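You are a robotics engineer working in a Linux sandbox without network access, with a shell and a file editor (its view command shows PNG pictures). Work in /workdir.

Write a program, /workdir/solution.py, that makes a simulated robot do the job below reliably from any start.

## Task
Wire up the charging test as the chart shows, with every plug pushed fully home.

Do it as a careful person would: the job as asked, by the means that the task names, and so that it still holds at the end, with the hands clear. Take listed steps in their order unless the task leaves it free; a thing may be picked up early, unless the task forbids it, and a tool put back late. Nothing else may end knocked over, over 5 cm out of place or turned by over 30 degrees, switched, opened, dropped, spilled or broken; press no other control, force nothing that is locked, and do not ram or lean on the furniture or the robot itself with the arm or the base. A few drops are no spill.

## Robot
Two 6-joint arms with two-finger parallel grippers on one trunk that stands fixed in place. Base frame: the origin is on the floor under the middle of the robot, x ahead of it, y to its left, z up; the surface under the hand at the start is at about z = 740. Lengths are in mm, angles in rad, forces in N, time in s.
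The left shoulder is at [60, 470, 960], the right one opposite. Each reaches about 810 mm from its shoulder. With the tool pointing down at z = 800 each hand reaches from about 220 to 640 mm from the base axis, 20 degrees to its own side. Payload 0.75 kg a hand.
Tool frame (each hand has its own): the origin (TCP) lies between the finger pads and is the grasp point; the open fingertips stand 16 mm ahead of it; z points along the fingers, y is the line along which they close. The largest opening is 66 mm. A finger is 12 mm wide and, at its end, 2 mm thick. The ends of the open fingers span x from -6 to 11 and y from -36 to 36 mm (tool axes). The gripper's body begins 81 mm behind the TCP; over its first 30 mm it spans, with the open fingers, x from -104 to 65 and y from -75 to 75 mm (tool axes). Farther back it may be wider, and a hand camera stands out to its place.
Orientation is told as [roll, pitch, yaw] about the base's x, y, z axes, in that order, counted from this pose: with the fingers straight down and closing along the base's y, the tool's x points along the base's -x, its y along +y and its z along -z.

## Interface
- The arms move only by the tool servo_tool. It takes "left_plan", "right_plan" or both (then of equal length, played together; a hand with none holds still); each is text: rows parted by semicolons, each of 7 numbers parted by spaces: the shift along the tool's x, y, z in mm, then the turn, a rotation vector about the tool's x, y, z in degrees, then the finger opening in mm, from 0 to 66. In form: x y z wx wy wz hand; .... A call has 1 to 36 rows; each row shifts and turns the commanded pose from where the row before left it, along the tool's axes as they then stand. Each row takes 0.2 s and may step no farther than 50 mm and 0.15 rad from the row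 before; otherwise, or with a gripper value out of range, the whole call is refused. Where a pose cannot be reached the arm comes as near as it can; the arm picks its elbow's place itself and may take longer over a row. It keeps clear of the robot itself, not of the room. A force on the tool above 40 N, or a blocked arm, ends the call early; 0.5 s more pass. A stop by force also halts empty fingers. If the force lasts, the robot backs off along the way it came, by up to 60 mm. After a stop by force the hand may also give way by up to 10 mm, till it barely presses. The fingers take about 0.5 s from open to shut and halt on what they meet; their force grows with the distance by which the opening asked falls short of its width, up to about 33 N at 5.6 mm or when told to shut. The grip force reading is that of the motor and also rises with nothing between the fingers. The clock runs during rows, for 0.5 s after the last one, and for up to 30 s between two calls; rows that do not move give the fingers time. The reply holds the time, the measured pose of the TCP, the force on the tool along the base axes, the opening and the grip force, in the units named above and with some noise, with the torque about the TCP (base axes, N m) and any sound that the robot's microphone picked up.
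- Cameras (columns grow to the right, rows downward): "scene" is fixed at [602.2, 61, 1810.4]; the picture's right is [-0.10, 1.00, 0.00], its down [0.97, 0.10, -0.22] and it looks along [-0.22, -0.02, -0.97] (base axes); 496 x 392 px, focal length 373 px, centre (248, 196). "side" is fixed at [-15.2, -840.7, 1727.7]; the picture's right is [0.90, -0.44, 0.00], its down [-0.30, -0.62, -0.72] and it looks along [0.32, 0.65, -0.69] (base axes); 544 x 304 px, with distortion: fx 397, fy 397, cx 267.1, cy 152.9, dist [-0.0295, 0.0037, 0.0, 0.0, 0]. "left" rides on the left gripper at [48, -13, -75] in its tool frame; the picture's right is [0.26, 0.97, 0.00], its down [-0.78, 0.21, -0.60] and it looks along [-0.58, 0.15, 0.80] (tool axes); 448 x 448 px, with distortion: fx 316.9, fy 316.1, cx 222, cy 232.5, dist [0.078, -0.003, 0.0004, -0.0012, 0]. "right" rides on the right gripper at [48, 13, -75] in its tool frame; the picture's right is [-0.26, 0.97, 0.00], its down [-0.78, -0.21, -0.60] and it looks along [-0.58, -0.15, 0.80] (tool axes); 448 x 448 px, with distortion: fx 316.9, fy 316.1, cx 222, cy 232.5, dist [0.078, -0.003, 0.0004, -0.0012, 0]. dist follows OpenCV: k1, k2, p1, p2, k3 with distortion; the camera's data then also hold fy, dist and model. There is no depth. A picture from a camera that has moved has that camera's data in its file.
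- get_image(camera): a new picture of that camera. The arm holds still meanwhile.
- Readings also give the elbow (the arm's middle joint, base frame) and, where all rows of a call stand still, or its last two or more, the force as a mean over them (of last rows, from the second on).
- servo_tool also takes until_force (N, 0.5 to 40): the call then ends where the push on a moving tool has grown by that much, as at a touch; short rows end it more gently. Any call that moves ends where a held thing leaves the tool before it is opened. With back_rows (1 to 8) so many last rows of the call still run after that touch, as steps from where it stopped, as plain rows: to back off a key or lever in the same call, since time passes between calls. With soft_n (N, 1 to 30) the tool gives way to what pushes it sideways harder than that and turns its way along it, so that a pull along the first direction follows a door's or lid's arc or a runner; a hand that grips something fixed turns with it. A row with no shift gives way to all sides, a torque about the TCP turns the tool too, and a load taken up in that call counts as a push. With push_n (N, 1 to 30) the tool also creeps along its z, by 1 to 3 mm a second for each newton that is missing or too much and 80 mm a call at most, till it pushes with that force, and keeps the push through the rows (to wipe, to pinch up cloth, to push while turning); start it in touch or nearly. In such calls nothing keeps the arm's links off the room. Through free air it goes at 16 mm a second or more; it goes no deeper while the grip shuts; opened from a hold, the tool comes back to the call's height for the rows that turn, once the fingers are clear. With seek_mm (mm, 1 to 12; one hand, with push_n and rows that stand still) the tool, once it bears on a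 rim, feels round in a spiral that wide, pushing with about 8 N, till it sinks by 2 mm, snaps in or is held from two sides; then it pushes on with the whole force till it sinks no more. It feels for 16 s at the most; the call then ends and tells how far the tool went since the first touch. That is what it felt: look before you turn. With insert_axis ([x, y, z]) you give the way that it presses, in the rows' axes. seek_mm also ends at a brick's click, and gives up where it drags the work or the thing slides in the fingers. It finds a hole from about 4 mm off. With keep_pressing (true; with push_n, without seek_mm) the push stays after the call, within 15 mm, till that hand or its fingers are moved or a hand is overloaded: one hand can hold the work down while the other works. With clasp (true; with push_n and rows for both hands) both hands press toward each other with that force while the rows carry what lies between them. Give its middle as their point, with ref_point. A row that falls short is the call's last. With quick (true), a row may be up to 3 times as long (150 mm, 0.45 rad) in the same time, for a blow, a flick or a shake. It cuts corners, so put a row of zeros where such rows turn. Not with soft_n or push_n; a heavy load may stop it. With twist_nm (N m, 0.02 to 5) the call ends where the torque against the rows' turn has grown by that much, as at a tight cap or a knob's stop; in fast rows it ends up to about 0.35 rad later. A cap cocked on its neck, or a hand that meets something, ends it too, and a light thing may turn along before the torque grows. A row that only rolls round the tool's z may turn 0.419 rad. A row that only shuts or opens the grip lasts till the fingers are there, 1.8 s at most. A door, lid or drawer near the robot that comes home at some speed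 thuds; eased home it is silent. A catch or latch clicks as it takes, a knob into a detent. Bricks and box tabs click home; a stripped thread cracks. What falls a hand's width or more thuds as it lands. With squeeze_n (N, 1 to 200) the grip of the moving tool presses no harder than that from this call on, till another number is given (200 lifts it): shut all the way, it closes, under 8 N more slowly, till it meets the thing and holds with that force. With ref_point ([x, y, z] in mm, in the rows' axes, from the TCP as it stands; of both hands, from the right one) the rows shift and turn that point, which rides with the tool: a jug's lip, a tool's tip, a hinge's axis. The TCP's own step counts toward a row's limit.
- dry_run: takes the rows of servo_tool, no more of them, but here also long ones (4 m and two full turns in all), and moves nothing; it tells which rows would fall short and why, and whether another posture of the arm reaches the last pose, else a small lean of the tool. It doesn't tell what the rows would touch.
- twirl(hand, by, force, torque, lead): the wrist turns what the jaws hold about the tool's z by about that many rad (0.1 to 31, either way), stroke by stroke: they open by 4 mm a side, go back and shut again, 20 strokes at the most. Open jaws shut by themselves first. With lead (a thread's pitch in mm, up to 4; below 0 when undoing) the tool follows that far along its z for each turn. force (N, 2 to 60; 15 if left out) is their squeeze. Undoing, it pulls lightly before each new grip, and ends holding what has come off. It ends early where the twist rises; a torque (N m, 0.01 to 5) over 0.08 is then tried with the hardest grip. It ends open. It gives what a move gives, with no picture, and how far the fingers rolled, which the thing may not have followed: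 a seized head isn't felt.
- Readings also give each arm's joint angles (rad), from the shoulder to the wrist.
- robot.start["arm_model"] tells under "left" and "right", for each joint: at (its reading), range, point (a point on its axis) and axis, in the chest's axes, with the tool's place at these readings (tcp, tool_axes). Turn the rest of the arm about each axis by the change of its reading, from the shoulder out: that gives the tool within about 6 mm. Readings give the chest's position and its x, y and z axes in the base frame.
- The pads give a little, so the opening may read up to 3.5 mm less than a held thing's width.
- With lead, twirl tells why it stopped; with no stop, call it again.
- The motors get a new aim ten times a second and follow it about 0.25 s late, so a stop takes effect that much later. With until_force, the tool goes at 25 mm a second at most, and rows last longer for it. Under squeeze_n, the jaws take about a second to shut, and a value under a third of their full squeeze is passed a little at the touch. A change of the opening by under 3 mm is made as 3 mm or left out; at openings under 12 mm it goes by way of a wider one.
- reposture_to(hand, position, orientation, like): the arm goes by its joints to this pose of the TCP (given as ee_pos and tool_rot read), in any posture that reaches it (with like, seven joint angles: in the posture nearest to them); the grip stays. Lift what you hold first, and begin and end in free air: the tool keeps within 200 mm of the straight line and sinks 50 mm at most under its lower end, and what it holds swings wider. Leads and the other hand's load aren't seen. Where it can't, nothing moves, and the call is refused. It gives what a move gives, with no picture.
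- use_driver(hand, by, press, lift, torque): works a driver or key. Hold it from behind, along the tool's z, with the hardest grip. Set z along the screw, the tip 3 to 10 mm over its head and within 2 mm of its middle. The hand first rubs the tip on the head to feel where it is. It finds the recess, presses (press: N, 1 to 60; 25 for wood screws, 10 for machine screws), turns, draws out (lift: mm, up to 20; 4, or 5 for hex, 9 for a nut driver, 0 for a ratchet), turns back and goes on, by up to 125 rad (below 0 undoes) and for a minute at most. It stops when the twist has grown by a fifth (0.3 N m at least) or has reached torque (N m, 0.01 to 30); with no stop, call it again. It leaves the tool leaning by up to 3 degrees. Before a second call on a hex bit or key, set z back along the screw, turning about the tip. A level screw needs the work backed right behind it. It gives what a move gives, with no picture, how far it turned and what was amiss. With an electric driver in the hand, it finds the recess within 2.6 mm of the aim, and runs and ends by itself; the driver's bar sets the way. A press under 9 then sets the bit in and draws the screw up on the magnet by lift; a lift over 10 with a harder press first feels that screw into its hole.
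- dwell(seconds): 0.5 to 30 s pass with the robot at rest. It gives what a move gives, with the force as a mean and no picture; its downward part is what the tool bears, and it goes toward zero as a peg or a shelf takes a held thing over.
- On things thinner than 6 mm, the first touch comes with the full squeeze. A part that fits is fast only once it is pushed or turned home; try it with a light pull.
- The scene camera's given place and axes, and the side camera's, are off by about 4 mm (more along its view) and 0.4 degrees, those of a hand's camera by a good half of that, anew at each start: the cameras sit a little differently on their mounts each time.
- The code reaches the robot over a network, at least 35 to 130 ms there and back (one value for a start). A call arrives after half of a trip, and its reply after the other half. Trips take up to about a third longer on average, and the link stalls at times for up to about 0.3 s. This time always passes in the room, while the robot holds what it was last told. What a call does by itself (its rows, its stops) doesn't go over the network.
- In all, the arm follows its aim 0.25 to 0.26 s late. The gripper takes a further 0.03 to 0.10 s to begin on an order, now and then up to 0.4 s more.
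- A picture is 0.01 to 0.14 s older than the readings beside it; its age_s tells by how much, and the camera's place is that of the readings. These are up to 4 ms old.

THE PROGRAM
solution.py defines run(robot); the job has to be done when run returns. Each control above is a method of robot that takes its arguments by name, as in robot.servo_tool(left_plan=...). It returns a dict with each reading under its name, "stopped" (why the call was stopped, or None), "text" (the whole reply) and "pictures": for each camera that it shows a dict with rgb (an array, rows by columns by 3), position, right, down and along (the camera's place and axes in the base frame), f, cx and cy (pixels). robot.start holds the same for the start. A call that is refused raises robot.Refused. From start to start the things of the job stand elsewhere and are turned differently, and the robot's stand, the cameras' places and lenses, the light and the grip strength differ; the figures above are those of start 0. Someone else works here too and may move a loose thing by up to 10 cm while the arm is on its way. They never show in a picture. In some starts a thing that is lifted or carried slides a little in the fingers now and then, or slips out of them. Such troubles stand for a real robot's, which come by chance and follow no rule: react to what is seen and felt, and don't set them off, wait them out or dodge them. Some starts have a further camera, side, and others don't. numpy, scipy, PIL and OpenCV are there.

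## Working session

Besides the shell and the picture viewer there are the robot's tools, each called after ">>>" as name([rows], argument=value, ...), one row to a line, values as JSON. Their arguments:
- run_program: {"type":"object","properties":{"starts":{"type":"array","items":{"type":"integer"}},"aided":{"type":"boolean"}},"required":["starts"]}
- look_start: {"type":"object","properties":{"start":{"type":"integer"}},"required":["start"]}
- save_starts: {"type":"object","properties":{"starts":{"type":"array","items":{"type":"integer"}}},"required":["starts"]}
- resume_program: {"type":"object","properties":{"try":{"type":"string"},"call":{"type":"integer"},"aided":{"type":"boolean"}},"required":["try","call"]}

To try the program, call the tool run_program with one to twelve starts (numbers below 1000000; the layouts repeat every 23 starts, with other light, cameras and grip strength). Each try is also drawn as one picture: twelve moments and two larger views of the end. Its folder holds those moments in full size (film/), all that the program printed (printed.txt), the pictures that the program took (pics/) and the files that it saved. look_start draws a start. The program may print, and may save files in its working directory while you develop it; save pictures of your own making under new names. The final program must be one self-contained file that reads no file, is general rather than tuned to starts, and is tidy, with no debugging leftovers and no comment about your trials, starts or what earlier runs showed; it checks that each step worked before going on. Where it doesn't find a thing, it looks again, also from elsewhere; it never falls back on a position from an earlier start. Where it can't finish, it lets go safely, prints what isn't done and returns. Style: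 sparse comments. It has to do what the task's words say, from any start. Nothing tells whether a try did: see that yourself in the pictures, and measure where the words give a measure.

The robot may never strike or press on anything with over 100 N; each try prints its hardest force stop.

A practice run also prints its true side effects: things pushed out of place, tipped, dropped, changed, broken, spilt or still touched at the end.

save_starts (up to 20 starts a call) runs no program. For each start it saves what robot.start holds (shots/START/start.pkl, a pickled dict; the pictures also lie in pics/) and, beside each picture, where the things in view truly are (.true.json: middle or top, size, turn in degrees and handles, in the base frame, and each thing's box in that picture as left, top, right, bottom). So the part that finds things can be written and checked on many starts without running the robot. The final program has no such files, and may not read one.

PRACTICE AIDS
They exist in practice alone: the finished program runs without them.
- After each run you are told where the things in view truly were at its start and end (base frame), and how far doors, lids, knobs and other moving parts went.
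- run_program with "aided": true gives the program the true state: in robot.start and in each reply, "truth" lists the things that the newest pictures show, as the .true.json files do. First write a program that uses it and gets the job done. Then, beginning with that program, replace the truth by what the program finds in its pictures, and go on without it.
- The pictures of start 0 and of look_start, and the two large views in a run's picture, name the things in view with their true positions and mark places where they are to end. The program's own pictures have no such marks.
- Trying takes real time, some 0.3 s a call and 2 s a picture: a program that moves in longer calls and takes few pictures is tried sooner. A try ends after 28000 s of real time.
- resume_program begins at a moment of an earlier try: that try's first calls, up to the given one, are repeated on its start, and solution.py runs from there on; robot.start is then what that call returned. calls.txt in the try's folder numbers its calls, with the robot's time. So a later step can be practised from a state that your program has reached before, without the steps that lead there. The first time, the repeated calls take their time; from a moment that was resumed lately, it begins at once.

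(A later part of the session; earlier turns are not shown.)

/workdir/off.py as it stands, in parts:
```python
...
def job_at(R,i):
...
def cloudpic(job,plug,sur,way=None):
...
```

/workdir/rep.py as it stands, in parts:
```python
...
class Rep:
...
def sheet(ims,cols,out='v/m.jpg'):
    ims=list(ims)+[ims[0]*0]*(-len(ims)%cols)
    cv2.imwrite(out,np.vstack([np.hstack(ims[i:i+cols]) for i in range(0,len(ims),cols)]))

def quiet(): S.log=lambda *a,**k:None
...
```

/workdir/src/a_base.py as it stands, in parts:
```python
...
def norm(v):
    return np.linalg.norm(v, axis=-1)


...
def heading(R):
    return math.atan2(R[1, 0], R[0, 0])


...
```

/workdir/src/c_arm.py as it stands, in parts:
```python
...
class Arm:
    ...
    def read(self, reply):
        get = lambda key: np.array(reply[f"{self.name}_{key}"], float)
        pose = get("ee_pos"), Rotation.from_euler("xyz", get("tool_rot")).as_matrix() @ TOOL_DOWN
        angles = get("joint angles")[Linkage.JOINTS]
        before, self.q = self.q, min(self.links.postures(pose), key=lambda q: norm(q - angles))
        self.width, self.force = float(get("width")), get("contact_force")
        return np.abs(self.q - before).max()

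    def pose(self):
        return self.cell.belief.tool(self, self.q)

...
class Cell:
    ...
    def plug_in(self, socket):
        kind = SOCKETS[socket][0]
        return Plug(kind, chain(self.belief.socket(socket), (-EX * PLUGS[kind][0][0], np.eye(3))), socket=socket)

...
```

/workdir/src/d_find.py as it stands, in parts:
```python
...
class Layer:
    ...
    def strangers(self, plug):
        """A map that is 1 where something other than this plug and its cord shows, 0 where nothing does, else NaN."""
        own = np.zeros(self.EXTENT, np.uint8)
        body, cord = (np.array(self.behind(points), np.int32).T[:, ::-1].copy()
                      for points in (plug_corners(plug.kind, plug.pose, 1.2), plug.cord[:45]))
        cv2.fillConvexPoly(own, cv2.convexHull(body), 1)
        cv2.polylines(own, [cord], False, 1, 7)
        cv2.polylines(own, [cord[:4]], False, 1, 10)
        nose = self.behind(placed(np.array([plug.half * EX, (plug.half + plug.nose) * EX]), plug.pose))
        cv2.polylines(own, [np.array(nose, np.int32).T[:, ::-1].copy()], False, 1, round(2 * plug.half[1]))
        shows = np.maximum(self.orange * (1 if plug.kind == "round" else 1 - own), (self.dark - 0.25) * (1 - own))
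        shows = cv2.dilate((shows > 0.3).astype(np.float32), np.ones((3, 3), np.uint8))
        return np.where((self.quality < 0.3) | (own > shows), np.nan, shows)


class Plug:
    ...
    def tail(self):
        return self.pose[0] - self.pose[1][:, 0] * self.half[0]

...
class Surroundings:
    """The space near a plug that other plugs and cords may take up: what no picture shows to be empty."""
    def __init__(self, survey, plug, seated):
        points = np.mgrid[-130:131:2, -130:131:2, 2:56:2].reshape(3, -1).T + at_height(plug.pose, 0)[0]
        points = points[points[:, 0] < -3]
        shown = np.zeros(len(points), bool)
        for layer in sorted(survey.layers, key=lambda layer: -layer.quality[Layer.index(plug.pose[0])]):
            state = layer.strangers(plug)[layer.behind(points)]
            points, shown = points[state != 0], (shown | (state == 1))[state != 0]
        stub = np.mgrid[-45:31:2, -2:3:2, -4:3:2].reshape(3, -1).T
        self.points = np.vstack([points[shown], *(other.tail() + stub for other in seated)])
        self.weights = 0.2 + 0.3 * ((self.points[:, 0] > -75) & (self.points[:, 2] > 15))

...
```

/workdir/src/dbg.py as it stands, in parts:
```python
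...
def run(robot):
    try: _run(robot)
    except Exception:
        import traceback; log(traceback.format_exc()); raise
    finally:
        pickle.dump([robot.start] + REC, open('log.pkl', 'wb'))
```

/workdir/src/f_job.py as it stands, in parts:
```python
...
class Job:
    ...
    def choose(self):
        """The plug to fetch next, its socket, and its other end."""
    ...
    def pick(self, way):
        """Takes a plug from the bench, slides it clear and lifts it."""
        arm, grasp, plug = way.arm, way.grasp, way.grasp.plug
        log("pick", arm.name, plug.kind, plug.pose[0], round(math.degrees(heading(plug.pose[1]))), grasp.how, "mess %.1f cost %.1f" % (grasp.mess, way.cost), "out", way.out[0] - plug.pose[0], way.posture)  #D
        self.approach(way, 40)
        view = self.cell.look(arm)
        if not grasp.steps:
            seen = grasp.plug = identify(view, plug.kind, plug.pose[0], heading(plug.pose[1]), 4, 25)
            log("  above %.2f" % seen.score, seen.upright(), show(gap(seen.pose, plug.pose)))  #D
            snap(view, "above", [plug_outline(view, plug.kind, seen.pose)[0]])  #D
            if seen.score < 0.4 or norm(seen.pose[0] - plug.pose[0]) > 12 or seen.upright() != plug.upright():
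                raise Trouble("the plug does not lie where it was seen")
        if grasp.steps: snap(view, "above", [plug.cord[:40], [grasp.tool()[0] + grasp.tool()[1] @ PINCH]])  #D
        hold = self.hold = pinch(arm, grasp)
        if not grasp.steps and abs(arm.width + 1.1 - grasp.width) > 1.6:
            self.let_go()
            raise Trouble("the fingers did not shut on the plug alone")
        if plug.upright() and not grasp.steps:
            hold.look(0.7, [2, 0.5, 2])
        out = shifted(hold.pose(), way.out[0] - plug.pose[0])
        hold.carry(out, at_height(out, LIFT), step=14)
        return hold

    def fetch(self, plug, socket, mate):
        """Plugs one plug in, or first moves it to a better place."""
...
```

```bash
cd /workdir; sed -n 120,215p src/b_view.py; sed -n 1,125p src/c_arm.py
```

```text
    for reach in reaches:
        points, tangents, steps = outline(pose)
        uv, normals = view.edges(points, tangents)
        ok = view.shows(uv)
        if ok.sum() < 6:
            return first, doubt, 0.0
        offset, weight = view.seek(uv[ok], normals[ok], steps[ok], reach, image)
        pull = np.einsum("nk,nkj->nj", normals[ok], view.slopes(points[ok]))
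        J, error = np.c_[pull, np.cross(points[ok] - pose[0], pull)], offset
        for _ in range(4):
            w = robust(weight, error, reach + 1) / noise ** 2
            H = J.T @ (J * w[:, None]) + prior
            d = np.linalg.solve(H, J.T @ (w * offset) - prior @ gap(pose, first))
            error = offset - J @ d
        pose = nudged(pose, d)
    return pose, np.linalg.inv(H), float(((np.abs(error) < 1.0) & (weight > 0.2)).mean())


def finger_outline(width):
    points, tangents = [], []
    for side in (1, -1):
        corners = (FINGER + EY * width / 2) * [1, side, 1]
        for a, b, count in ((0, 1, 14), (2, 3, 8), (3, 4, 14)):
            points += [corners[a] + u * (corners[b] - corners[a]) for u in np.linspace(0.15, 0.85, count)]
            tangents += [unit(corners[b] - corners[a]) * side] * count
    return np.array(points), np.array(tangents)


def finger_solids(width):
    whole = np.r_[FINGER[1:4], [[19.5, 26, -40], [-22, 5.5, -42], [-22, 26, -42], [22, 5, -40]]]
    return [(whole + EY * width / 2) * [1, side, 1] for side in (1, -1)]


def find_mount(view, mount, width):
    """The hand camera's pose in the tool frame, from where it sees the fingers."""
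    points, tangents = finger_outline(width)
    steps = np.tile(DARK, (len(points), 1))
    view.pose = mount
    uv, normals = view.edges(points, tangents)
    goal = view.slide(uv, normals, steps, 40, zooms=np.arange(0.88, 1.13, 0.015))
    shift = np.zeros(3)
    for _ in range(3):
        error = goal - view.project(points + shift)
        shift += np.linalg.lstsq(view.slopes(points + shift).reshape(-1, 3), error.ravel(), rcond=None)[0]
    pose, _, share = fit_pose(view, lambda p: ((points - PINCH) @ p[1].T + p[0], tangents @ p[1].T, steps),
                              (PINCH + shift, np.eye(3)), np.diag(spread(3, 0.25) ** 2), (5, 3, 2, 2))
    return chain(shifted(inverse(pose), PINCH), mount), share


def orange(image):
    return np.minimum(image[..., 0] - image[..., 1], 1.3 * (image[..., 1] - image[..., 2]))


def plug_corners(kind, pose, grow=0.0):
    signs = np.array(list(itertools.product((-1, 1), repeat=3)))
    return (signs * (PLUGS[kind][0] + grow)) @ pose[1].T + pose[0]


def plug_outline(view, kind, pose):
    """Points along the silhouette of a plug's body, with tangents such that the normals point inward."""
    half, radii, _ = PLUGS[kind]
    eye, points, tangents = (view.pose[0] - pose[0]) @ pose[1], [], []
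    for axis, sa, sb in itertools.product(range(3), (-1, 1), (-1, 1)):
        a, b, t, radius = (axis + 1) % 3, (axis + 2) % 3, np.eye(3)[axis], radii[axis > 0]
        core, span = half - radius, half[axis] - (radii[0] if axis else 1.5)
        if (sa * eye[a] > core[a]) != (sb * eye[b] > core[b]):
            p = core * (sa * np.eye(3)[a] + sb * np.eye(3)[b])
            t = t * np.sign(np.cross(p - eye, t) @ p)
            for u in np.linspace(-span, span, (16, 14, 4)[axis]):
                points.append(p + radius * unit(np.cross(p - eye, t)) + u * t)
                tangents.append(t)
    points, tangents = np.array(points), np.array(tangents)
    stub = np.array([[[-half[0] - 8, -3.6, -3.6], [-half[0] - 0.1, 3.6, 3.6]], [[-half[0] - 30, -3, -5], [-half[0] - 8, 3, 2]]])
    ok = ~hidden(points, eye, stub)
    return points[ok] @ pose[1].T + pose[0], tangents[ok] @ pose[1].T


def fit_plug(view, kind, pose, doubt, reaches, search=0):
    image = -view.soft.mean(2, keepdims=True) if kind == "round" else np.clip(orange(view.soft), 0, None)[..., None]
    image = np.dstack([image, view.soft.max(2), view.soft.max(2)])

    def outline(pose):
        points, tangents = plug_outline(view, kind, pose)
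        return points, tangents, np.tile(EX, (len(points), 1))

    if search:
        points, tangents, steps = outline(pose)
        uv, normals = view.edges(points, tangents)
        goal = view.slide(uv, normals, steps, search, rolls=np.radians([-12, -6, 0, 6, 12]), image=image)
        J = view.slopes(points)
        J = np.concatenate([J, np.cross((points - pose[0])[:, None], J)], 2).reshape(-1, 6)
        pose = nudged(pose, np.linalg.solve(J.T @ J / 10 + np.linalg.inv(doubt), J.T @ (goal - uv).ravel() / 10))
    return fit_pose(view, outline, pose, doubt, reaches, image)


# ---------------------------------------------------------------- the robot

BENCH_Z, DECK_X, CRUISE, OPEN = 740.0, 170.0, 135.0, 66.0
BODY = np.array(list(itertools.product(np.linspace(-104, 65, 7), np.linspace(-75, 75, 9), (-81, -111))))
FINGER_HULL = np.array([a + (b - a) * u for solid in finger_solids(0.4)
                        for a, b in itertools.combinations(solid, 2) for u in (0, 0.25, 0.5, 0.75)])


def raised(pose):
    return at_height(pose, max(pose[0][2], CRUISE))


class Linkage:
    """Kinematics of one arm in the base frame: two links and a ball wrist."""
    JOINTS = [0, 1, 3, 4, 5, 6]

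    def __init__(self, model, chest):
        at, points, axes, self.limits = (np.array(model[k])[self.JOINTS] for k in ("at", "point", "axis", "range"))
        self.shoulder, self.spin = chest + points[1], np.sign(axes[0, 2])
        self.axes = np.array([self.spin * EZ, EY, EY, self.spin * EZ, EY, self.spin * EZ])
        self.links = np.zeros((6, 3))
        self.links[1] = (points[2] - points[1]) @ turn(self.spin * at[0]) @ rod(EY * at[1]) * [1, 0, 1]
        self.links[[2, 4], 2] = norm(points[4] - points[2]), norm(model["tcp"] - points[4])

    def unfold(self, q):
        p, R, points, axes = self.shoulder, np.eye(3), [], []
        for axis, link, angle in zip(self.axes, self.links, q):
            points.append(p)
            axes.append(R @ axis)
            R = R @ rod(axis * angle)
            p = p + R @ link
        return (p, R), np.array(points), np.array(axes)

    def forward(self, q):
        return self.unfold(q)[0]

    def levers(self, q):
        pose, points, axes = self.unfold(q)
        return np.cross(axes, pose[0] - points)

    def postures(self, pose):
        """The joint angles that reach the pose, with the wrist bent either way."""
        upper, fore, hand = norm(self.links[[1, 2, 4]])
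        w = pose[0] - hand * pose[1][:, 2] - self.shoulder
        bend = math.atan2(self.links[1, 0], self.links[1, 2])
        elbow = math.acos(np.clip((w @ w - upper ** 2 - fore ** 2) / (2 * upper * fore), -1, 1))
        swing = math.atan2(w[1], w[0])
        dip = math.atan2(norm(w[:2]), w[2]) - math.atan2(fore * math.sin(elbow), upper + fore * math.cos(elbow))
        M = (turn(swing) @ rod(EY * (dip + elbow))).T @ pose[1]
        q = np.array([swing, dip - bend, elbow + bend, math.atan2(M[1, 2], M[0, 2]),
                      math.acos(np.clip(M[2, 2], -1, 1)), math.atan2(M[2, 1], -M[2, 0])])
        q[[0, 3, 5]] *= self.spin
        return [q, wrap(q * [1, 1, 1, 1, -1, 1] + [0, 0, 0, math.pi, 0, math.pi])]

    def room(self, q):
        """How far a posture is from joint limits, a stretched elbow and a straight wrist."""
        return min((q - self.limits[:, 0]).min(), (self.limits[:, 1] - q).min(), q[2] - 0.35, abs(q[4]) - 0.04)


class Arm:
    """Moves one arm along true poses, leading each joint by its friction."""
    PLAY = np.array([5.0, 13.0, 7.0, 3.0, 5.0, 7.0]) / 1000
    STIFFNESS = np.array([80.0, 225.0, 225.0, 47.0, 78.0, 10.0])

    def __init__(self, cell, name, start):
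        self.cell, self.name, self.side = cell, name, 1 if name == "left" else -1
        self.links, self.q = Linkage(start["arm_model"][name], np.array(start["chest position"])), np.zeros(6)
        self.read(start)
        self.aim, self.load, self.opening = self.q, np.zeros(6), min(self.width, OPEN)
        self.lead = np.array([-self.PLAY, self.PLAY])
        self.mount = chain(inverse(self.links.forward(self.q)), View(start["pictures"][name]).given)

    def read(self, reply):
        get = lambda key: np.array(reply[f"{self.name}_{key}"], float)
        pose = get("ee_pos"), Rotation.from_euler("xyz", get("tool_rot")).as_matrix() @ TOOL_DOWN
        angles = get("joint angles")[Linkage.JOINTS]
        before, self.q = self.q, min(self.links.postures(pose), key=lambda q: norm(q - angles))
        self.width, self.force = float(get("width")), get("contact_force")
        return np.abs(self.q - before).max()

    def pose(self):
        return self.cell.belief.tool(self, self.q)

    def postures(self, pose):
        return self.cell.belief.postures(self, pose)

    def line(self, poses, step=35.0, q=None):
        """Joint angles along straight lines through the poses."""
        q = self.q if q is None else q
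        here, path = self.cell.belief.tool(self, q), []
        for pose in poses:
            d = gap(pose, here)
            count = max(1, math.ceil(max(norm(d[:3]) / step, norm(d[3:]) / 0.11)))
            for i in range(1, count + 1):
                options = [q + wrap(p - q) for p in self.postures(nudged(here, d * i / count))]
                q = min(options, key=lambda p: norm(p - q))
                path.append(q)
            here = pose
        return path

    def ease(self, poses, q=None):
        """The least room that the joints have on the straight way through the poses."""
        return min(map(self.links.room, self.line(poses, 25.0, q)))

    def move(self, *poses, step=35.0, rest=0, push=0.0, ramp=0):
        """Follows the poses. Over ramp more rows the tool builds up a push in N along x, or first drops it."""
        start, path = self.q, self.line(poses, step)
        load = self.links.levers(path[-1]) @ self.cell.belief.bench()[1][:, 0] * push / self.STIFFNESS / 1000
        last, lead, way, aims = start, self.aim - self.load - start, np.zeros(6), []
        loads = list(np.linspace(self.load, load, ramp + 1)[1:])
        rows = [(q, self.load) for q in path] + [(path[-1], a) for a in loads] if push else \
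            [(start, a) for a in loads] + [(q, load) for q in path]
        for q, extra in rows:
            moving = np.abs(q - last) > 0.0003
            way = np.where(moving, np.sign(q - last), way)
            lead = np.where(way > 0, self.lead[1], np.where(way < 0, self.lead[0], np.clip(lead, *self.lead)))
            last = np.where(moving, q, last)
            aims.append(q + lead + extra)
        free, self.load = not (push or self.load.any()), rows[-1][1]
        reply = self.send(aims, rest)
        if free and not reply["stopped"]:
            self.learn(way, self.q - start)
        return reply
```

```bash
cd /workdir; cat off.py q5.py rep.py mk.sh sh.sh pv.py; ls runs | tail -30
```

```text
from rep import *
import time,re
class Refused(Exception): pass
def job_at(R,i):
    R.Refused=Refused
    idx=[];j=i
    while j>0:
        r=R.L[j]
        if r['pictures']:
            R.at(j);h=list(r['pictures'])[0];a=R.cell.arms[h]
            if a.width>60 and a.pose()[0][2]>190: idx.append(j)
            elif idx: break
        j-=1
        if len(idx)>=8 or (idx and j<idx[-1]-8): break
    views=[seen(R,j) for j in idx[::-1]]
    R.at(i);R.cell.seated=set(R.L[i]['seated'])
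    job=S.Job(R);job.cell=R.cell
    job.survey=S.Survey([S.Layer(v,R.cell.solids()) for v in views]);job.views=views
    return job
def cloudpic(job,plug,sur,way=None):
    im=mosaic(job.survey).copy();c=(plug.pose[0][:2]-S.Layer.CORNER).astype(int)
    K=2;im=cv2.resize(im,None,fx=K,fy=K,interpolation=cv2.INTER_CUBIC)
    f=lambda P:((P[:,:2]-S.Layer.CORNER+.5)[:,::-1]*K).astype(np.int32)
    o=np.argsort(sur.points[:,2]);im2=im.copy()
    for (u,v),z in zip(f(sur.points[o]),sur.points[o,2]): cv2.rectangle(im2,(u-1,v-1),(u+2,v+2),(int(255-z*4.5),int(z*4.5),0),-1)
    im=cv2.addWeighted(im,.55,im2,.45,0)
    cv2.polylines(im,[f(plug.cord[:45])],False,(0,0,255))
    if way:
        for sol in S.finger_solids(way.grasp.opening): cv2.polylines(im,[cv2.convexHull(f(S.placed(sol,way.grasp.tool())))],True,(255,0,255))
        cv2.polylines(im,[f(np.array([plug.pose[0],way.out[0],way.goal[0]]))],False,(0,160,0))
    im=cv2.copyMakeBorder(im,300,300,300,300,0)
    return np.ascontiguousarray(im[300+c[0]*K-190:300+c[0]*K+130,300+c[1]*K-190:300+c[1]*K+190][::-1,::-1])
from off import *
import sys
ims=[]
for run in sys.argv[1:]:
    R=Rep(run);quiet();txt=open(f'runs/{run}/say.txt').read()
    for m in re.finditer(r'\[(\d+)\] pick (\w+) (\w+) \[(.*?)\] tilt (-?\d+) (\d) rating \S+ (-?\d+) (\S+)',txt):
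        i=int(m[1]);P=np.array(m[4].split(),float);t0=time.time()
        job=job_at(R,i);t1=time.time()
        links=[l for l in job.open_links() if (S.SOCKETS[l[0]][0]=='round')==(m[3]=='round')]
        leads=job.find_leads(links);t2=time.time()
        c=[p for l in leads for p in l[:2] if not p.socket and S.norm(p.pose[0]-P)<8]
        if not c: print(run,i,'not found');continue
        plug=c[0];sur=S.Surroundings(job.survey,plug,[job.cell.plug_in(s) for s in job.cell.seated]);t3=time.time()
        used=S.Grasp(plug,int(m[5]),int(m[6]),int(m[7]),float(m[8])).among(sur)
        G=[S.Grasp(plug,t,0,a,s).among(sur) for t in (40,32,24,15) for a in (-8,-5,-2,1,4) for s in (7,4.5)];b=min(G,key=lambda g:g.cost)
        outs=S.ways_out(plug,sur)
        print(run[-6:],i,m[3],P[:2].round(),'used %.1f'%used.mess,used.how[:4],'best %.1f'%b.mess,b.how[:4],'over %.1f'%sur.over(plug,plug.level()),'out %.1f'%outs[0][0],(outs[0][1][0]-plug.pose[0])[:2].round(),'t %.1f %.1f %.1f'%(t1-t0,t2-t1,t3-t2))
        if used.mess>1.5:
            class W: grasp=b;out=goal=outs[0][1]
            im=cloudpic(job,plug,sur,W);cv2.putText(im,'%s %d %.0f %.0f'%(run[-1],i,used.mess,b.mess),(3,16),0,.55,(0,0,255),2);ims.append(im)
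sheet(ims,4)
from tools import *
import solution as S
np.set_printoptions(linewidth=220, suppress=True, precision=2)
S.log=lambda *a,**k:print(*a,**k)
class Rep:
    def __init__(s,run):
        s.L=log(run);s.start=s.L[0];s.cell=S.Cell(s);s.B=s.cell.belief
        for h,arm in s.cell.arms.items(): arm.mount=S.find_mount(S.View(s.start['pictures'][h]),arm.mount,arm.width)[0]
    def at(s,i):
        r=s.L[i];s.B.x=r['x'].copy()
        if r.get('doubt') is not None: s.B.doubt=r['doubt'].copy()
        j=i
        while 'left_ee_pos' not in s.L[j]: j-=1
        for h,a in s.cell.arms.items():
            a.read(s.L[j])
            if 'mount' in r: a.mount=r['mount'][h]
        if r['pictures']:
            h=list(r['pictures'])[0];v=S.View(r['pictures'][h])
            if h in S.HANDS: return s.cell.arms[h],s.cell.frame(s.cell.arms[h],v)
def draw(v,pts=(),scale=2,crop=None):
    im=cv2.resize(v.rgb[...,::-1],None,fx=scale,fy=scale,interpolation=cv2.INTER_CUBIC)
    for k,P in enumerate(pts):
        if len(P):
            for u in v.project(np.array(P)): cv2.circle(im,tuple(int(x) for x in ((u+.5)*scale-.5)*16),14,[(255,0,255),(0,255,0),(255,255,0),(0,0,255)][k%4],-1,cv2.LINE_AA,4)
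    if crop:
        c=v.project(np.array(pts[0])).mean(0)*scale;im=cv2.getRectSubPix(im,(crop,crop),tuple(map(float,c)))
    return np.ascontiguousarray(im[::-1,::-1])
def sheet(ims,cols,out='v/m.jpg'):
    ims=list(ims)+[ims[0]*0]*(-len(ims)%cols)
    cv2.imwrite(out,np.vstack([np.hstack(ims[i:i+cols]) for i in range(0,len(ims),cols)]))

def quiet(): S.log=lambda *a,**k:None
def pics(R): return [i for i,r in enumerate(R.L) if i and r['pictures']]
def seen(R,i):
    arm,v=R.at(i);v.share=R.B.absorb(v,arm);return v
def true_plugs(things,row):
    out=[]
    for t in things:
        if 'plug' in t['name']:
            k=t['name'].split()[0];R=S.turn(np.radians(t['yaw']+90));out.append((k,(np.array(t['centre'])-row-R[:,0]*S.PLUGS[k][2]/2,R),t['tilt'],t['foot_top_z']))
    return out
def rowof(s): return np.array([537,0,740.])+rowoff(s)
def path(p):
    trail,i,L=p;out=[]
    for place,par in trail[::-1]: out.append(place[i]);i=par[i]
    return np.array(out)
def mosaic(sv):
    b=sv.quality.argmax(0)
    return (np.take_along_axis(np.array([l.flat for l in sv.layers]),b[None,...,None],0)[0]*(sv.quality.max(0)>0)[...,None]).clip(0,255).astype(np.uint8)[...,::-1].copy()
def mark(im,p):
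    for q in [p]:
        c=np.array([[1,1],[1,-1],[-1,-1],[-1,1]])*q.half[:2];c=np.r_[c[:1],[[q.half[0]+q.nose,0]],c[1:]]@q.pose[1][:2,:2].T+q.pose[0][:2]
        cv2.polylines(im,[((c-S.Layer.CORNER)[:,::-1]*16).astype(np.int32)],True,{'wide':(255,0,0),'narrow':(0,160,0),'round':(0,0,255)}[q.kind],1,cv2.LINE_AA,4)
#!/bin/bash
cd /workdir; cat $(for f in "$@"; do echo src/$f*.py; done) src/dbg.py > solution.py; python3 -c "import solution"
#!/bin/bash
# sh.sh run start from to
awk -v a=$3 -v b=$4 -F'[][]' '$2+0>=a && $2+0<=b' runs/$1*_start$2/say.txt | sed 's/np.float64//g;s/array//g;s/  */ /g;s/\[ /[/g' | grep -v "${5:-candidate}" | cut -c1-${W:-170}
from tools import *
import sys
def files(run,s,a,b,kinds=None):
    f=sorted(glob.glob(f'/workdir/runs/{run}*_start{s}/s_*.jpg'))
    return [x for x in f if a<=int(x.split('s_')[-1][:4])<=b and (not kinds or any(k in x for k in kinds))]
def tile(f,w=400,h=330):
    im=cv2.imread(f)
    if 'survey' not in f: im=im[120:880,:]
    k=min(w/im.shape[1],h/im.shape[0]);return cv2.resize(im,None,fx=k,fy=k,interpolation=cv2.INTER_AREA)
def view(fs,cols=4,w=400,h=330): mont([tile(f,w,h) for f in fs],'v/a.jpg',cols,labels=[f.split('_start')[-1] for f in fs])
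if __name__=='__main__':
    a=sys.argv[1:];fs=[]
    for spec in a:
        p=spec.split(':');fs+=files(p[0],p[1],int(p[2]),int(p[3]),p[4].split(',') if len(p)>4 else ['above','_at','hand','after'])
    view(fs,*((2,780,290) if 'survey' in fs[0] else (5,310,270) if len(fs)>12 else ()))
003_start0
004_start0
004_start2
004_start7
005_start0
006_start0
007_start0
008_start0
009_start0
010_start0
011_start0
012_start0
013_start0
013_start10
013_start16
013_start19
013_start3
013_start5
014_start0
015_start0
015_start2
015_start7
```

```bash
cd /workdir; sed -i 's/self.weights = 0.2 + 0.3 \* ((self.points\[:, 0\] > -75) & (self.points\[:, 2\] > 15))/self.weights = 0.025 + 0.04 * ((self.points[:, 0] > -75) \& (self.points[:, 2] > 15))/' src/d_find.py; grep -n "self.weights =" src/d_find.py; ./mk.sh a_ b_ c_ d_ e_ f_; nproc; time python3 q5.py 015_start0 015_start2 015_start7
```

```text
308:        self.weights = 0.025 + 0.04 * ((self.points[:, 0] > -75) & (self.points[:, 2] > 15))
2
start0 35 wide [-142.   63.] used 13.2 (40, 0, -2, 7.0) best 10.7 (40, 0, -8, 4.5) over 15.2 out 3.0 [-73. -17.] t 1.0 3.7 0.1
start0 80 narrow [-61. -11.] used 0.5 (40, 0, -2, 7.0) best 0.5 (40, 0, -2, 7) over 0.0 out 0.0 [0. 0.] t 1.0 3.6 0.1
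start0 114 narrow [-106.   -0.] used 21.5 (40, 0, -2, 7.0) best 0.1 (15, 0, -2, 7) over 0.0 out 0.0 [0. 0.] t 1.0 4.0 0.0
start0 153 wide [-74. 378.] used 2.0 (24, 0, -2, 7.0) best 1.5 (40, 0, -2, 4.5) over 0.0 out 0.0 [0. 0.] t 0.9 2.8 0.0
start0 191 narrow [-89. 230.] used 0.5 (40, 0, -2, 7.0) best 0.5 (40, 0, -2, 7) over 0.4 out 0.3 [0. 0.] t 1.0 3.3 0.0
start0 263 narrow [-148.   19.] used 0.0 (10, 1, -2, 7.0) best 0.0 (40, 0, -2, 7) over 0.0 out 0.0 [0. 0.] t 1.2 2.6 0.1
start0 334 narrow [-79. -84.] used 0.2 (24, 0, -2, 7.0) best 0.0 (40, 0, -2, 7) over 0.6 out 0.3 [0. 0.] t 1.1 2.0 0.1
start0 373 wide [-205. -266.] used 1.9 (40, 0, -2, 7.0) best 0.1 (40, 0, 4, 7) over 0.0 out 0.0 [0. 0.] t 1.0 2.0 0.1
start0 415 narrow [-152. -362.] used 0.0 (40, 0, -2, 7.0) best 0.0 (40, 0, -2, 7) over 0.0 out 0.0 [0. 0.] t 1.0 2.0 0.0
start0 459 round [-114. -228.] used 27.1 (40, 0, 4, 7.0) best 15.7 (40, 0, -8, 7) over 37.0 out 3.0 [-75.   8.] t 1.0 3.2 0.1
start0 606 round [ -78. -125.] used 30.7 (32, 0, 4, 4.5) best 29.3 (40, 0, 1, 4.5) over 9.8 out 3.0 [-71.  26.] t 1.1 1.8 0.0
start0 632 round [ -69. -120.] used 1.6 (40, 0, -5, 7.0) best 0.4 (40, 0, -8, 7) over 20.2 out 2.8 [-23.  16.] t 1.0 3.5 0.0
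start0 673 wide [-70.  12.] used 0.1 (40, 0, -2, 7.0) best 0.1 (40, 0, -2, 7) over 1.3 out 0.8 [0. 0.] t 1.0 2.3 0.0
start0 767 wide [ -39. -219.] used 27.4 (40, 0, -8, 7.0) best 27.4 (40, 0, -8, 7) over 28.3 out 2.0 [-48.  12.] t 1.2 2.0 0.0
start0 933 narrow [ -60. -211.] used 29.3 (40, 0, -2, 7.0) best 27.7 (32, 0, -2, 7) over 81.7 out 5.5 [-68.  31.] t 1.0 2.0 0.1
start2 35 wide [-25. 292.] used 0.0 (40, 0, -2, 7.0) best 0.0 (40, 0, -2, 7) over 1.2 out 0.7 [0. 0.] t 0.9 3.1 0.0
start2 76 narrow [-69. 212.] used 0.8 (40, 0, -2, 7.0) best 0.8 (40, 0, -2, 7) over 0.0 out 0.0 [0. 0.] t 0.9 3.6 0.0
start2 118 wide [-86. 353.] used 0.6 (40, 0, -2, 7.0) best 0.6 (40, 0, -2, 7) over 0.2 out 0.1 [0. 0.] t 0.9 2.8 0.0
start2 156 narrow [-40. 144.] used 66.2 (40, 0, 6, 7.0) best 29.1 (15, 0, 4, 7) over 13.6 out 7.8 [-74. -10.] t 1.0 2.7 0.0
start2 219 narrow [-54. 164.] used 45.8 (40, 0, -8, 4.5) best 43.4 (32, 0, -8, 4.5) over 33.1 out 2.0 [-48. -15.] t 0.9 2.8 0.0
start2 280 narrow [-113.   13.] used 0.7 (40, 0, -2, 7.0) best 0.7 (40, 0, -2, 7) over 0.2 out 0.1 [0. 0.] t 1.2 2.3 0.1
start2 296 narrow [-113.   13.] used 4.5 (40, 0, -8, 7.0) best 3.0 (40, 0, -8, 4.5) over 0.1 out 0.0 [0. 0.] t 1.1 2.7 0.1
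start2 340 wide [-82.  57.] used 32.8 (32, 0, 6, 4.5) best 28.2 (40, 0, -8, 7) over 28.6 out 3.0 [-66. -36.] t 1.0 2.1 0.0
start2 387 wide [-139. -318.] used 0.3 (40, 0, -2, 7.0) best 0.3 (40, 0, -2, 7) over 1.5 out 0.9 [0. 0.] t 1.0 1.7 0.0
start2 435 narrow [ -87. -401.] used 0.0 (40, 0, -2, 7.0) best 0.0 (40, 0, -2, 7) over 0.0 out 0.0 [0. 0.] t 1.0 1.7 0.0
start2 481 round [ -88. -204.] used 5.9 (15, 0, -2, 7.0) best 4.0 (15, 0, 4, 7) over 9.7 out 1.1 [-27.  -6.] t 1.1 1.9 0.0
start2 522 round [-128.  -59.] used 0.0 (40, 0, -2, 7.0) best 0.0 (40, 0, -2, 7) over 4.1 out 1.1 [-24. -14.] t 1.1 1.9 0.0
start7 35 wide [-141.  176.] used 0.0 (40, 0, -2, 7.0) best 0.0 (40, 0, -2, 7) over 0.0 out 0.0 [0. 0.] t 1.0 3.2 0.1
start7 76 narrow [-92.  44.] used 0.0 (40, 0, -2, 7.0) best 0.0 (40, 0, -2, 7) over 0.5 out 0.3 [0. 0.] t 0.9 3.2 0.0
start7 139 wide [-67. 373.] used 0.0 (40, 0, -2, 7.0) best 0.0 (40, 0, -2, 7) over 0.0 out 0.0 [0. 0.] t 0.9 2.5 0.0
start7 181 narrow [-29. 247.] used 0.1 (40, 0, -2, 7.0) best 0.1 (40, 0, -2, 7) over 0.0 out 0.0 [0. 0.] t 0.9 2.8 0.0
start7 227 wide [-134.   28.] used 0.0 (40, 0, -2, 7.0) best 0.0 (40, 0, -2, 7) over 0.0 out 0.0 [0. 0.] t 0.9 1.9 0.0
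start7 276 narrow [-122.  -77.] used 0.0 (32, 0, -2, 7.0) best 0.0 (40, 0, -2, 7) over 0.0 out 0.0 [0. 0.] t 0.9 1.8 0.0
start7 363 narrow [ -97. -201.] used 0.6 (40, 0, 1, 7.0) best 0.8 (40, 0, -2, 7) over 0.2 out 0.1 [0. 0.] t 1.0 1.8 0.0
start7 403 wide [-155. -272.] used 3.6 (40, 0, -2, 7.0) best 0.6 (15, 0, 4, 7) over 0.2 out 0.1 [0. 0.] t 0.9 1.3 0.1
start7 448 narrow [-207. -356.] used 1.2 (40, 0, -2, 7.0) best 0.4 (40, 0, -2, 4.5) over 0.0 out 0.0 [0. 0.] t 0.9 1.0 0.1
start7 536 narrow [ -91. -319.] used 0.0 (40, 0, -2, 7.0) best 0.0 (40, 0, -2, 7) over 0.0 out 0.0 [0. 0.] t 1.0 1.0 0.0
start7 626 narrow [ -93. -321.] used 0.0 (40, 0, -2, 7.0) best 0.0 (40, 0, -2, 7) over 0.0 out 0.0 [0. 0.] t 1.0 1.1 0.0
start7 710 round [-113. -239.] used 9.8 (15, 0, -2, 7.0) best 9.7 (32, 0, -5, 7) over 20.4 out 2.1 [-48. -13.] t 1.0 1.8 0.0
start7 829 round [-186. -117.] used 0.0 (32, 0, -2, 7.0) best 0.0 (40, 0, -2, 7) over 0.0 out 0.0 [0. 0.] t 1.1 2.0 0.1
real	2m20.293s
user	2m30.158s
sys	0m2.230s
```

```bash
cd /workdir; python3 - <<'E'
import re
p='src/d_find.py';s=open(p).read()
s=s.replace("""        points = points[points[:, 0] < -3]
""","""        aloft = sum((norm(points - other.tail()) < 170 for other in seated), np.zeros(len(points)))
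        points = points[(points[:, 0] < -3) & ((points[:, 2] < 11) | (aloft > 0))]
""").replace("(self.dark - 0.25) * (1 - own))","(self.dark - 0.33) * (1 - own))")
open(p,'w').write(s)
E
./mk.sh a_ b_ c_ d_ e_ f_
cat > q6.py <<'E'
from off import *
import sys
class Stop(Exception): pass
ims=[]
for spec in sys.argv[1:]:
    run,*calls=spec.split(':');R=Rep(run)
    for i in map(int,calls):
        quiet();job=job_at(R,i);t0=time.time()
        S.log=lambda *a,**k:print('   ',*a) if not str(a[0]).startswith(('   cand','  lead')) else None
        print(run,i,sorted(job.cell.seated))
        def pick(way):
            print('    PICK',way.arm.name,way.grasp.plug.kind,way.grasp.plug.pose[0],way.grasp.how,'mess %.1f cost %.1f'%(way.grasp.mess,way.cost),'out',way.out[0]-way.grasp.plug.pose[0],'goal',way.goal[0],round(S.heading(way.goal[1]),1))
            plug=way.grasp.plug;sur=S.Surroundings(job.survey,plug,[job.cell.plug_in(s) for s in job.cell.seated])
            im=cloudpic(job,plug,sur,way);cv2.putText(im,'%s %d %.0f'%(run[-2:],i,way.grasp.mess),(3,16),0,.55,(0,0,255),2);ims.append(im)
            raise Stop
        job.pick=pick
        try:
            c=job.choose();t1=time.time();job.fetch(*c)
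        except Stop: pass
        except S.Trouble as t: print('    TROUBLE',t)
        print('    time %.1f %.1f'%(t1-t0,time.time()-t1))
if ims: sheet(ims,4)
E
python3 q6.py 015_start0:35:231:294:459:606:767:834:933 015_start2:156:340 015_start7:710:778:868
```

```text
015_start0 35 []
    plan [(np.float64(63.0), 'HUB 1', np.float64(2.6)), (np.float64(-129.0), 'SUPPLY OUT', np.float64(3.1)), (np.float64(-266.0), 'METER OUT', np.float64(3.2)), (np.float64(37.0), 'HUB 1', np.float64(3.4))]
    ===== HUB 1
    direct ('1.2 1.9', (32, 0, -2, 7, 0))
    PICK left wide [-142.39   62.85    4.22] (32, 0, -2, 7, 0) mess 1.2 cost 1.9 out [0. 0. 0.] goal [-21.  80.  36.] 0.0
    time 7.4 0.1
015_start0 231 ['GREEN phone', 'HUB 1', 'HUB 2', 'RED phone']
    plan [(np.float64(-129.0), 'SUPPLY OUT', np.float64(1.1)), (np.float64(45.0), 'HUB 3', np.float64(1.7)), (np.float64(-266.0), 'METER OUT', np.float64(1.7)), (np.float64(45.0), 'METER OUT', np.float64(3.6))]
    ===== HUB IN
    direct ('0.0 0.0', (40, 0, -2, 7, 0))
    PICK right round [ -83.89 -128.68    5.36] (40, 0, -2, 7, 0) mess 0.0 cost 0.0 out [0. 0. 0.] goal [-21.  -39.9  36. ] 0.0
    time 5.4 0.1
015_start0 294 ['GREEN phone', 'HUB 1', 'HUB 2', 'RED phone']
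    plan [(np.float64(-129.0), 'SUPPLY OUT', np.float64(1.3)), (np.float64(34.0), 'HUB 3', np.float64(1.4)), (np.float64(-267.0), 'METER OUT', np.float64(2.0)), (np.float64(34.0), 'METER OUT', np.float64(3.3))]
    ===== HUB IN
    direct ('0.0 0.0', (40, 0, -2, 7, 0))
    PICK right round [ -83.89 -128.58    5.36] (40, 0, -2, 7, 0) mess 0.0 cost 0.0 out [0. 0. 0.] goal [-21.  -39.9  36. ] 0.0
    time 5.5 0.1
015_start0 459 ['GREEN phone', 'HUB 1', 'HUB 2', 'METER IN', 'METER OUT', 'RED phone', 'YELLOW phone']
    ===== HUB 3
    direct ('12.2 17.3', (40, 0, -8, 4.5, 0))
    STAGE [-80.    0.    4.5] 0.6
    PICK right wide [-91.97  68.73   4.33] (20, 0, 0, 5.5, 9) mess 0.0 cost 9.1 out [-14.53 -47.84   2.  ] goal [-80.    0.    4.5] 0.6
    time 1.2 0.5
015_start0 606 ['GREEN phone', 'HUB 1', 'HUB 2', 'METER IN', 'RED phone', 'SUPPLY OUT']
    ===== HUB 3
    direct ('10.7 17.6', (40, 0, -8, 4.5, 0))
    STAGE [-140.   -30.     4.5] 0.0
    PICK right wide [-90.77  68.52   4.12] (20, 0, 0, 5.5, 12) mess 0.1 cost 10.3 out [-19.48 -72.42   2.  ] goal [-140.   -30.     4.5] 0.0
    time 2.3 0.7
015_start0 767 ['GREEN phone', 'HUB 1', 'HUB 2', 'HUB 3', 'HUB IN', 'METER IN', 'RED phone', 'SUPPLY OUT']
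    plan [(np.float64(-219.0), 'METER OUT', np.float64(0.1))]
    ===== YELLOW phone
    direct ('18.5 20.3', (40, 0, -8, 7, 0))
    STAGE [ -80. -330.    4.] 0.0
    PICK right narrow [  -9.95 -305.99    4.13] (40, 0, 0, 5.5, 12) mess 0.0 cost 6.4 out [0. 0. 0.] goal [ -80. -330.    4.] 0.0
    time 1.9 0.4
015_start0 834 ['GREEN phone', 'HUB 1', 'HUB 2', 'HUB 3', 'HUB IN', 'METER OUT', 'RED phone', 'SUPPLY OUT']
    ===== METER IN
    direct ('76.0 81.3', (40, 0, -8, 7, 0))
    STAGE [-140. -180.    4.] -0.6
    PICK right narrow [ -26.91 -245.47    4.04] (40, 0, 0, 5.5, 24) mess 15.6 cost 28.7 out [-70.89  24.48   2.  ] goal [-140. -180.    4.] -0.6
    time 2.8 0.4
015_start0 933 ['GREEN phone', 'HUB 1', 'HUB 2', 'HUB 3', 'HUB IN', 'METER OUT', 'RED phone', 'SUPPLY OUT']
    TROUBLE the cord from HUB 3 cannot be followed
    time -1.5 3.5
015_start2 156 ['GREEN phone', 'HUB 1', 'HUB 2']
    ===== RED phone
    direct ('28.2 38.7', (15, 0, 4, 7, 0))
    STAGE [-80. 210.   4.] 0.0
    PICK left narrow [-39.88 144.23   3.82] (40, 0, 0, 5.5, 9) mess 4.1 cost 16.8 out [0. 0. 0.] goal [-80. 210.   4.] 0.0
    time 2.5 0.3
015_start2 340 ['GREEN phone', 'HUB 1', 'HUB 2', 'METER IN', 'RED phone']
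    ===== HUB 3
    direct ('27.6 34.3', (15, 0, 4, 4.5, 0))
    STAGE [-80.  -30.    4.5] 0.6
    PICK right wide [-82.04  57.15   4.31] (20, 0, 0, 5.5, 15) mess 0.1 cost 10.7 out [-65.71 -36.15   2.  ] goal [-80.  -30.    4.5] 0.6
    time 2.1 0.6
015_start7 710 ['GREEN phone', 'HUB 1', 'HUB 2', 'HUB 3', 'METER IN', 'METER OUT', 'RED phone', 'YELLOW phone']
    plan [(np.float64(-123.0), 'SUPPLY OUT', np.float64(0.4))]
    ===== HUB IN
    direct ('0.0 2.3', (40, 0, -2, 7, 0))
    PICK right round [-181.72 -122.53    5.41] (40, 0, -2, 7, 0) mess 0.0 cost 2.3 out [0. 0. 0.] goal [-21.  -39.9  36. ] 0.0
    time 1.8 0.2
015_start7 778 ['GREEN phone', 'HUB 1', 'HUB 2', 'HUB 3', 'METER IN', 'RED phone', 'SUPPLY OUT', 'YELLOW phone']
    ===== METER OUT
    direct None
    STAGE [-100.  -300.     8.7] -0.6
    PICK right wide [ -23.97 -191.67    8.4 ] (-10, 1, 5, 7, 0) mess 25.8 cost 45.4 out [-73.72  13.81   2.  ] goal [-100.  -300.     8.7] -0.6
    time 1.1 0.3
015_start7 868 ['GREEN phone', 'HUB 1', 'HUB 2', 'HUB 3', 'HUB IN', 'METER IN', 'RED phone', 'SUPPLY OUT', 'YELLOW phone']
    ===== METER OUT
    direct None
    TROUBLE the plug is out of reach
    time 1.1 3.1
```

View /workdir/v/m.jpg

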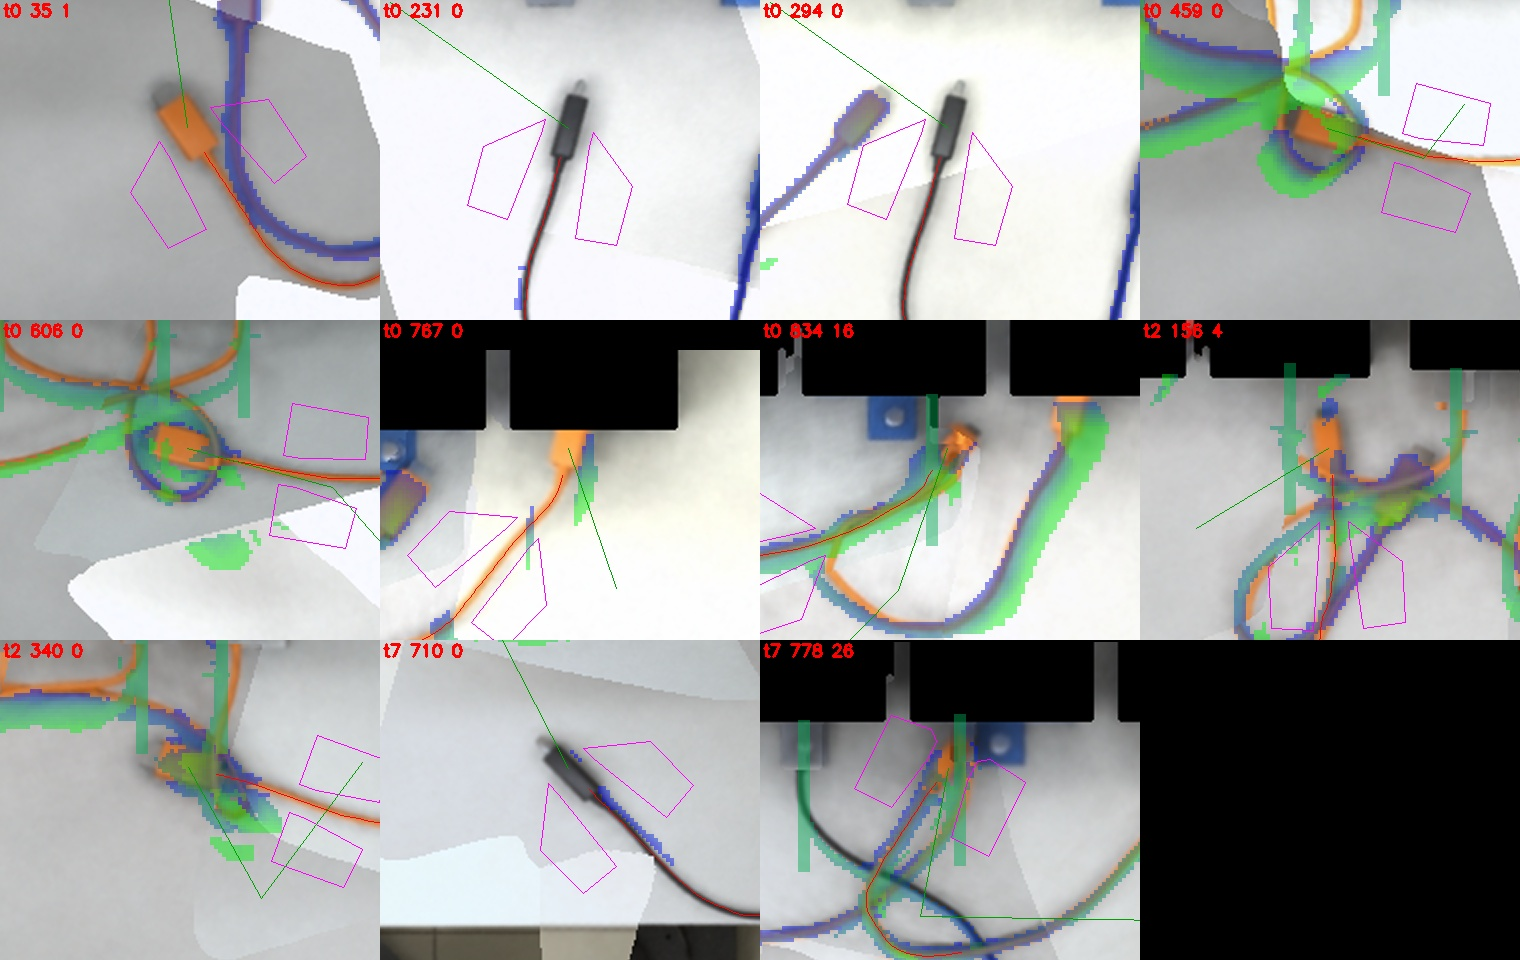

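>>> run_program(starts=[0,7])

```text
start 0: the program ran to its end; ended at 790 s after 541 calls; force stops 0; side effects: none; picture: runs/016_start0/film.png
truly, at the start (base frame, mm): charging lead middle [366.0, 351.0, 742.0]; wide plug middle [466.0, 376.0, 744.0], turned -106.0 degrees; narrow plug middle [437.0, 277.0, 744.0], turned -106.0 degrees; charging lead middle [367.0, -25.0, 742.0]; wide plug middle [398.0, 66.0, 744.0], turned -56.0 degrees; narrow plug middle [477.0, -9.0, 744.0], turned -54.0 degrees; charging lead middle [376.0, -16.0, 743.0]; wide plug middle [466.0, 36.0, 744.0], turned -92.0 degrees; narrow plug middle [463.0, -69.0, 744.0], turned -88.0 degrees; charging lead middle [274.0, -347.0, 741.0]; wide plug middle [336.0, -265.0, 744.0], turned -68.0 degrees; narrow plug middle [376.0, -361.0, 744.0], turned -68.0 degrees; power lead middle [357.0, -157.0, 742.0]; round plug middle [457.0, -130.0, 745.0], turned -105.0 degrees; round plug middle [431.0, -230.0, 745.0], turned -105.0 degrees; cased phone middle [611.0, 163.0, 776.0], turned -90.0 degrees
truly, at the end (base frame, mm): charging lead middle [463.0, 145.0, 766.0]; wide plug middle [526.0, 40.0, 776.0], turned -90.0 degrees; narrow plug middle [527.0, 255.0, 776.0], turned -90.0 degrees; charging lead middle [473.0, 76.0, 768.0]; wide plug middle [526.0, 79.0, 776.0], turned -86.0 degrees; narrow plug middle [527.0, 163.0, 776.0], turned -89.0 degrees; charging lead middle [469.0, -78.0, 771.0]; wide plug middle [526.0, 0.0, 776.0], turned -91.0 degrees; narrow plug middle [527.0, -198.0, 776.0], turned -91.0 degrees; charging lead middle [439.0, -279.0, 760.0]; wide plug middle [526.0, -238.0, 776.0], turned -90.0 degrees; narrow plug middle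 [527.0, -318.0, 776.0], turned -90.0 degrees; power lead middle [438.0, -82.0, 759.0]; round plug middle [527.0, -40.0, 776.0], turned -89.0 degrees; round plug middle [526.0, -120.0, 777.0], turned -89.0 degrees; speaker cover middle [518.0, 600.0, 754.0], turned -90.0 degrees

start 7: the program ran to its end; ended at 1021 s after 645 calls; force stops 0; side effects: none; picture: runs/016_start7/film.png
truly, at the start (base frame, mm): charging lead middle [403.0, 350.0, 742.0]; wide plug middle [475.0, 424.0, 744.0], turned -75.0 degrees; narrow plug middle [502.0, 324.0, 744.0], turned -75.0 degrees; charging lead middle [322.0, 160.0, 742.0]; wide plug middle [400.0, 227.0, 744.0], turned -80.0 degrees; narrow plug middle [418.0, 124.0, 744.0], turned -80.0 degrees; charging lead middle [321.0, 23.0, 742.0]; wide plug middle [407.0, 79.0, 744.0], turned -88.0 degrees; narrow plug middle [411.0, -25.0, 744.0], turned -88.0 degrees; charging lead middle [284.0, -214.0, 742.0]; wide plug middle [386.0, -224.0, 745.0], turned -126.0 degrees; narrow plug middle [325.0, -308.0, 744.0], turned -126.0 degrees; power lead middle [304.0, -161.0, 743.0]; round plug middle [355.0, -71.0, 745.0], turned -60.0 degrees; round plug middle [408.0, -160.0, 745.0], turned -60.0 degrees; cased phone middle [611.0, 213.0, 776.0], turned -90.0 degrees
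truly, at the end (base frame, mm): charging lead middle [463.0, 196.0, 763.0]; wide plug middle [526.0, 90.0, 776.0], turned -90.0 degrees; narrow plug middle [526.0, 305.0, 776.0], turned -90.0 degrees; charging lead middle [464.0, 145.0, 760.0]; wide plug middle [526.0, 131.0, 776.0], turned -91.0 degrees; narrow plug middle [527.0, 213.0, 776.0], turned -90.0 degrees; charging lead middle [455.0, -43.0, 757.0]; wide plug middle [526.0, 50.0, 776.0], turned -89.0 degrees; narrow plug middle [527.0, -148.0, 776.0], turned -90.0 degrees; charging lead middle [467.0, -184.0, 767.0]; wide plug middle [526.0, -188.0, 776.0], turned -90.0 degrees; narrow plug middle [526.0, -268.0, 776.0], turned -91.0 degrees; power lead middle [454.0, -66.0, 767.0]; round plug middle [526.0, 9.0, 776.0], turned -88.0 degrees; round plug middle [527.0, -70.0, 776.0], turned -90.0 degrees; blue return box left inner wall middle [423.0, -653.0, 741.0], turned to 0.0 degrees (shut 90.0, open 0.0)
truly, parts that move: blue return box left inner wall turns from 90 (shut) to 0 (open) degrees: 0 at the start, 0 to 0 on the way, 0 at the end
```

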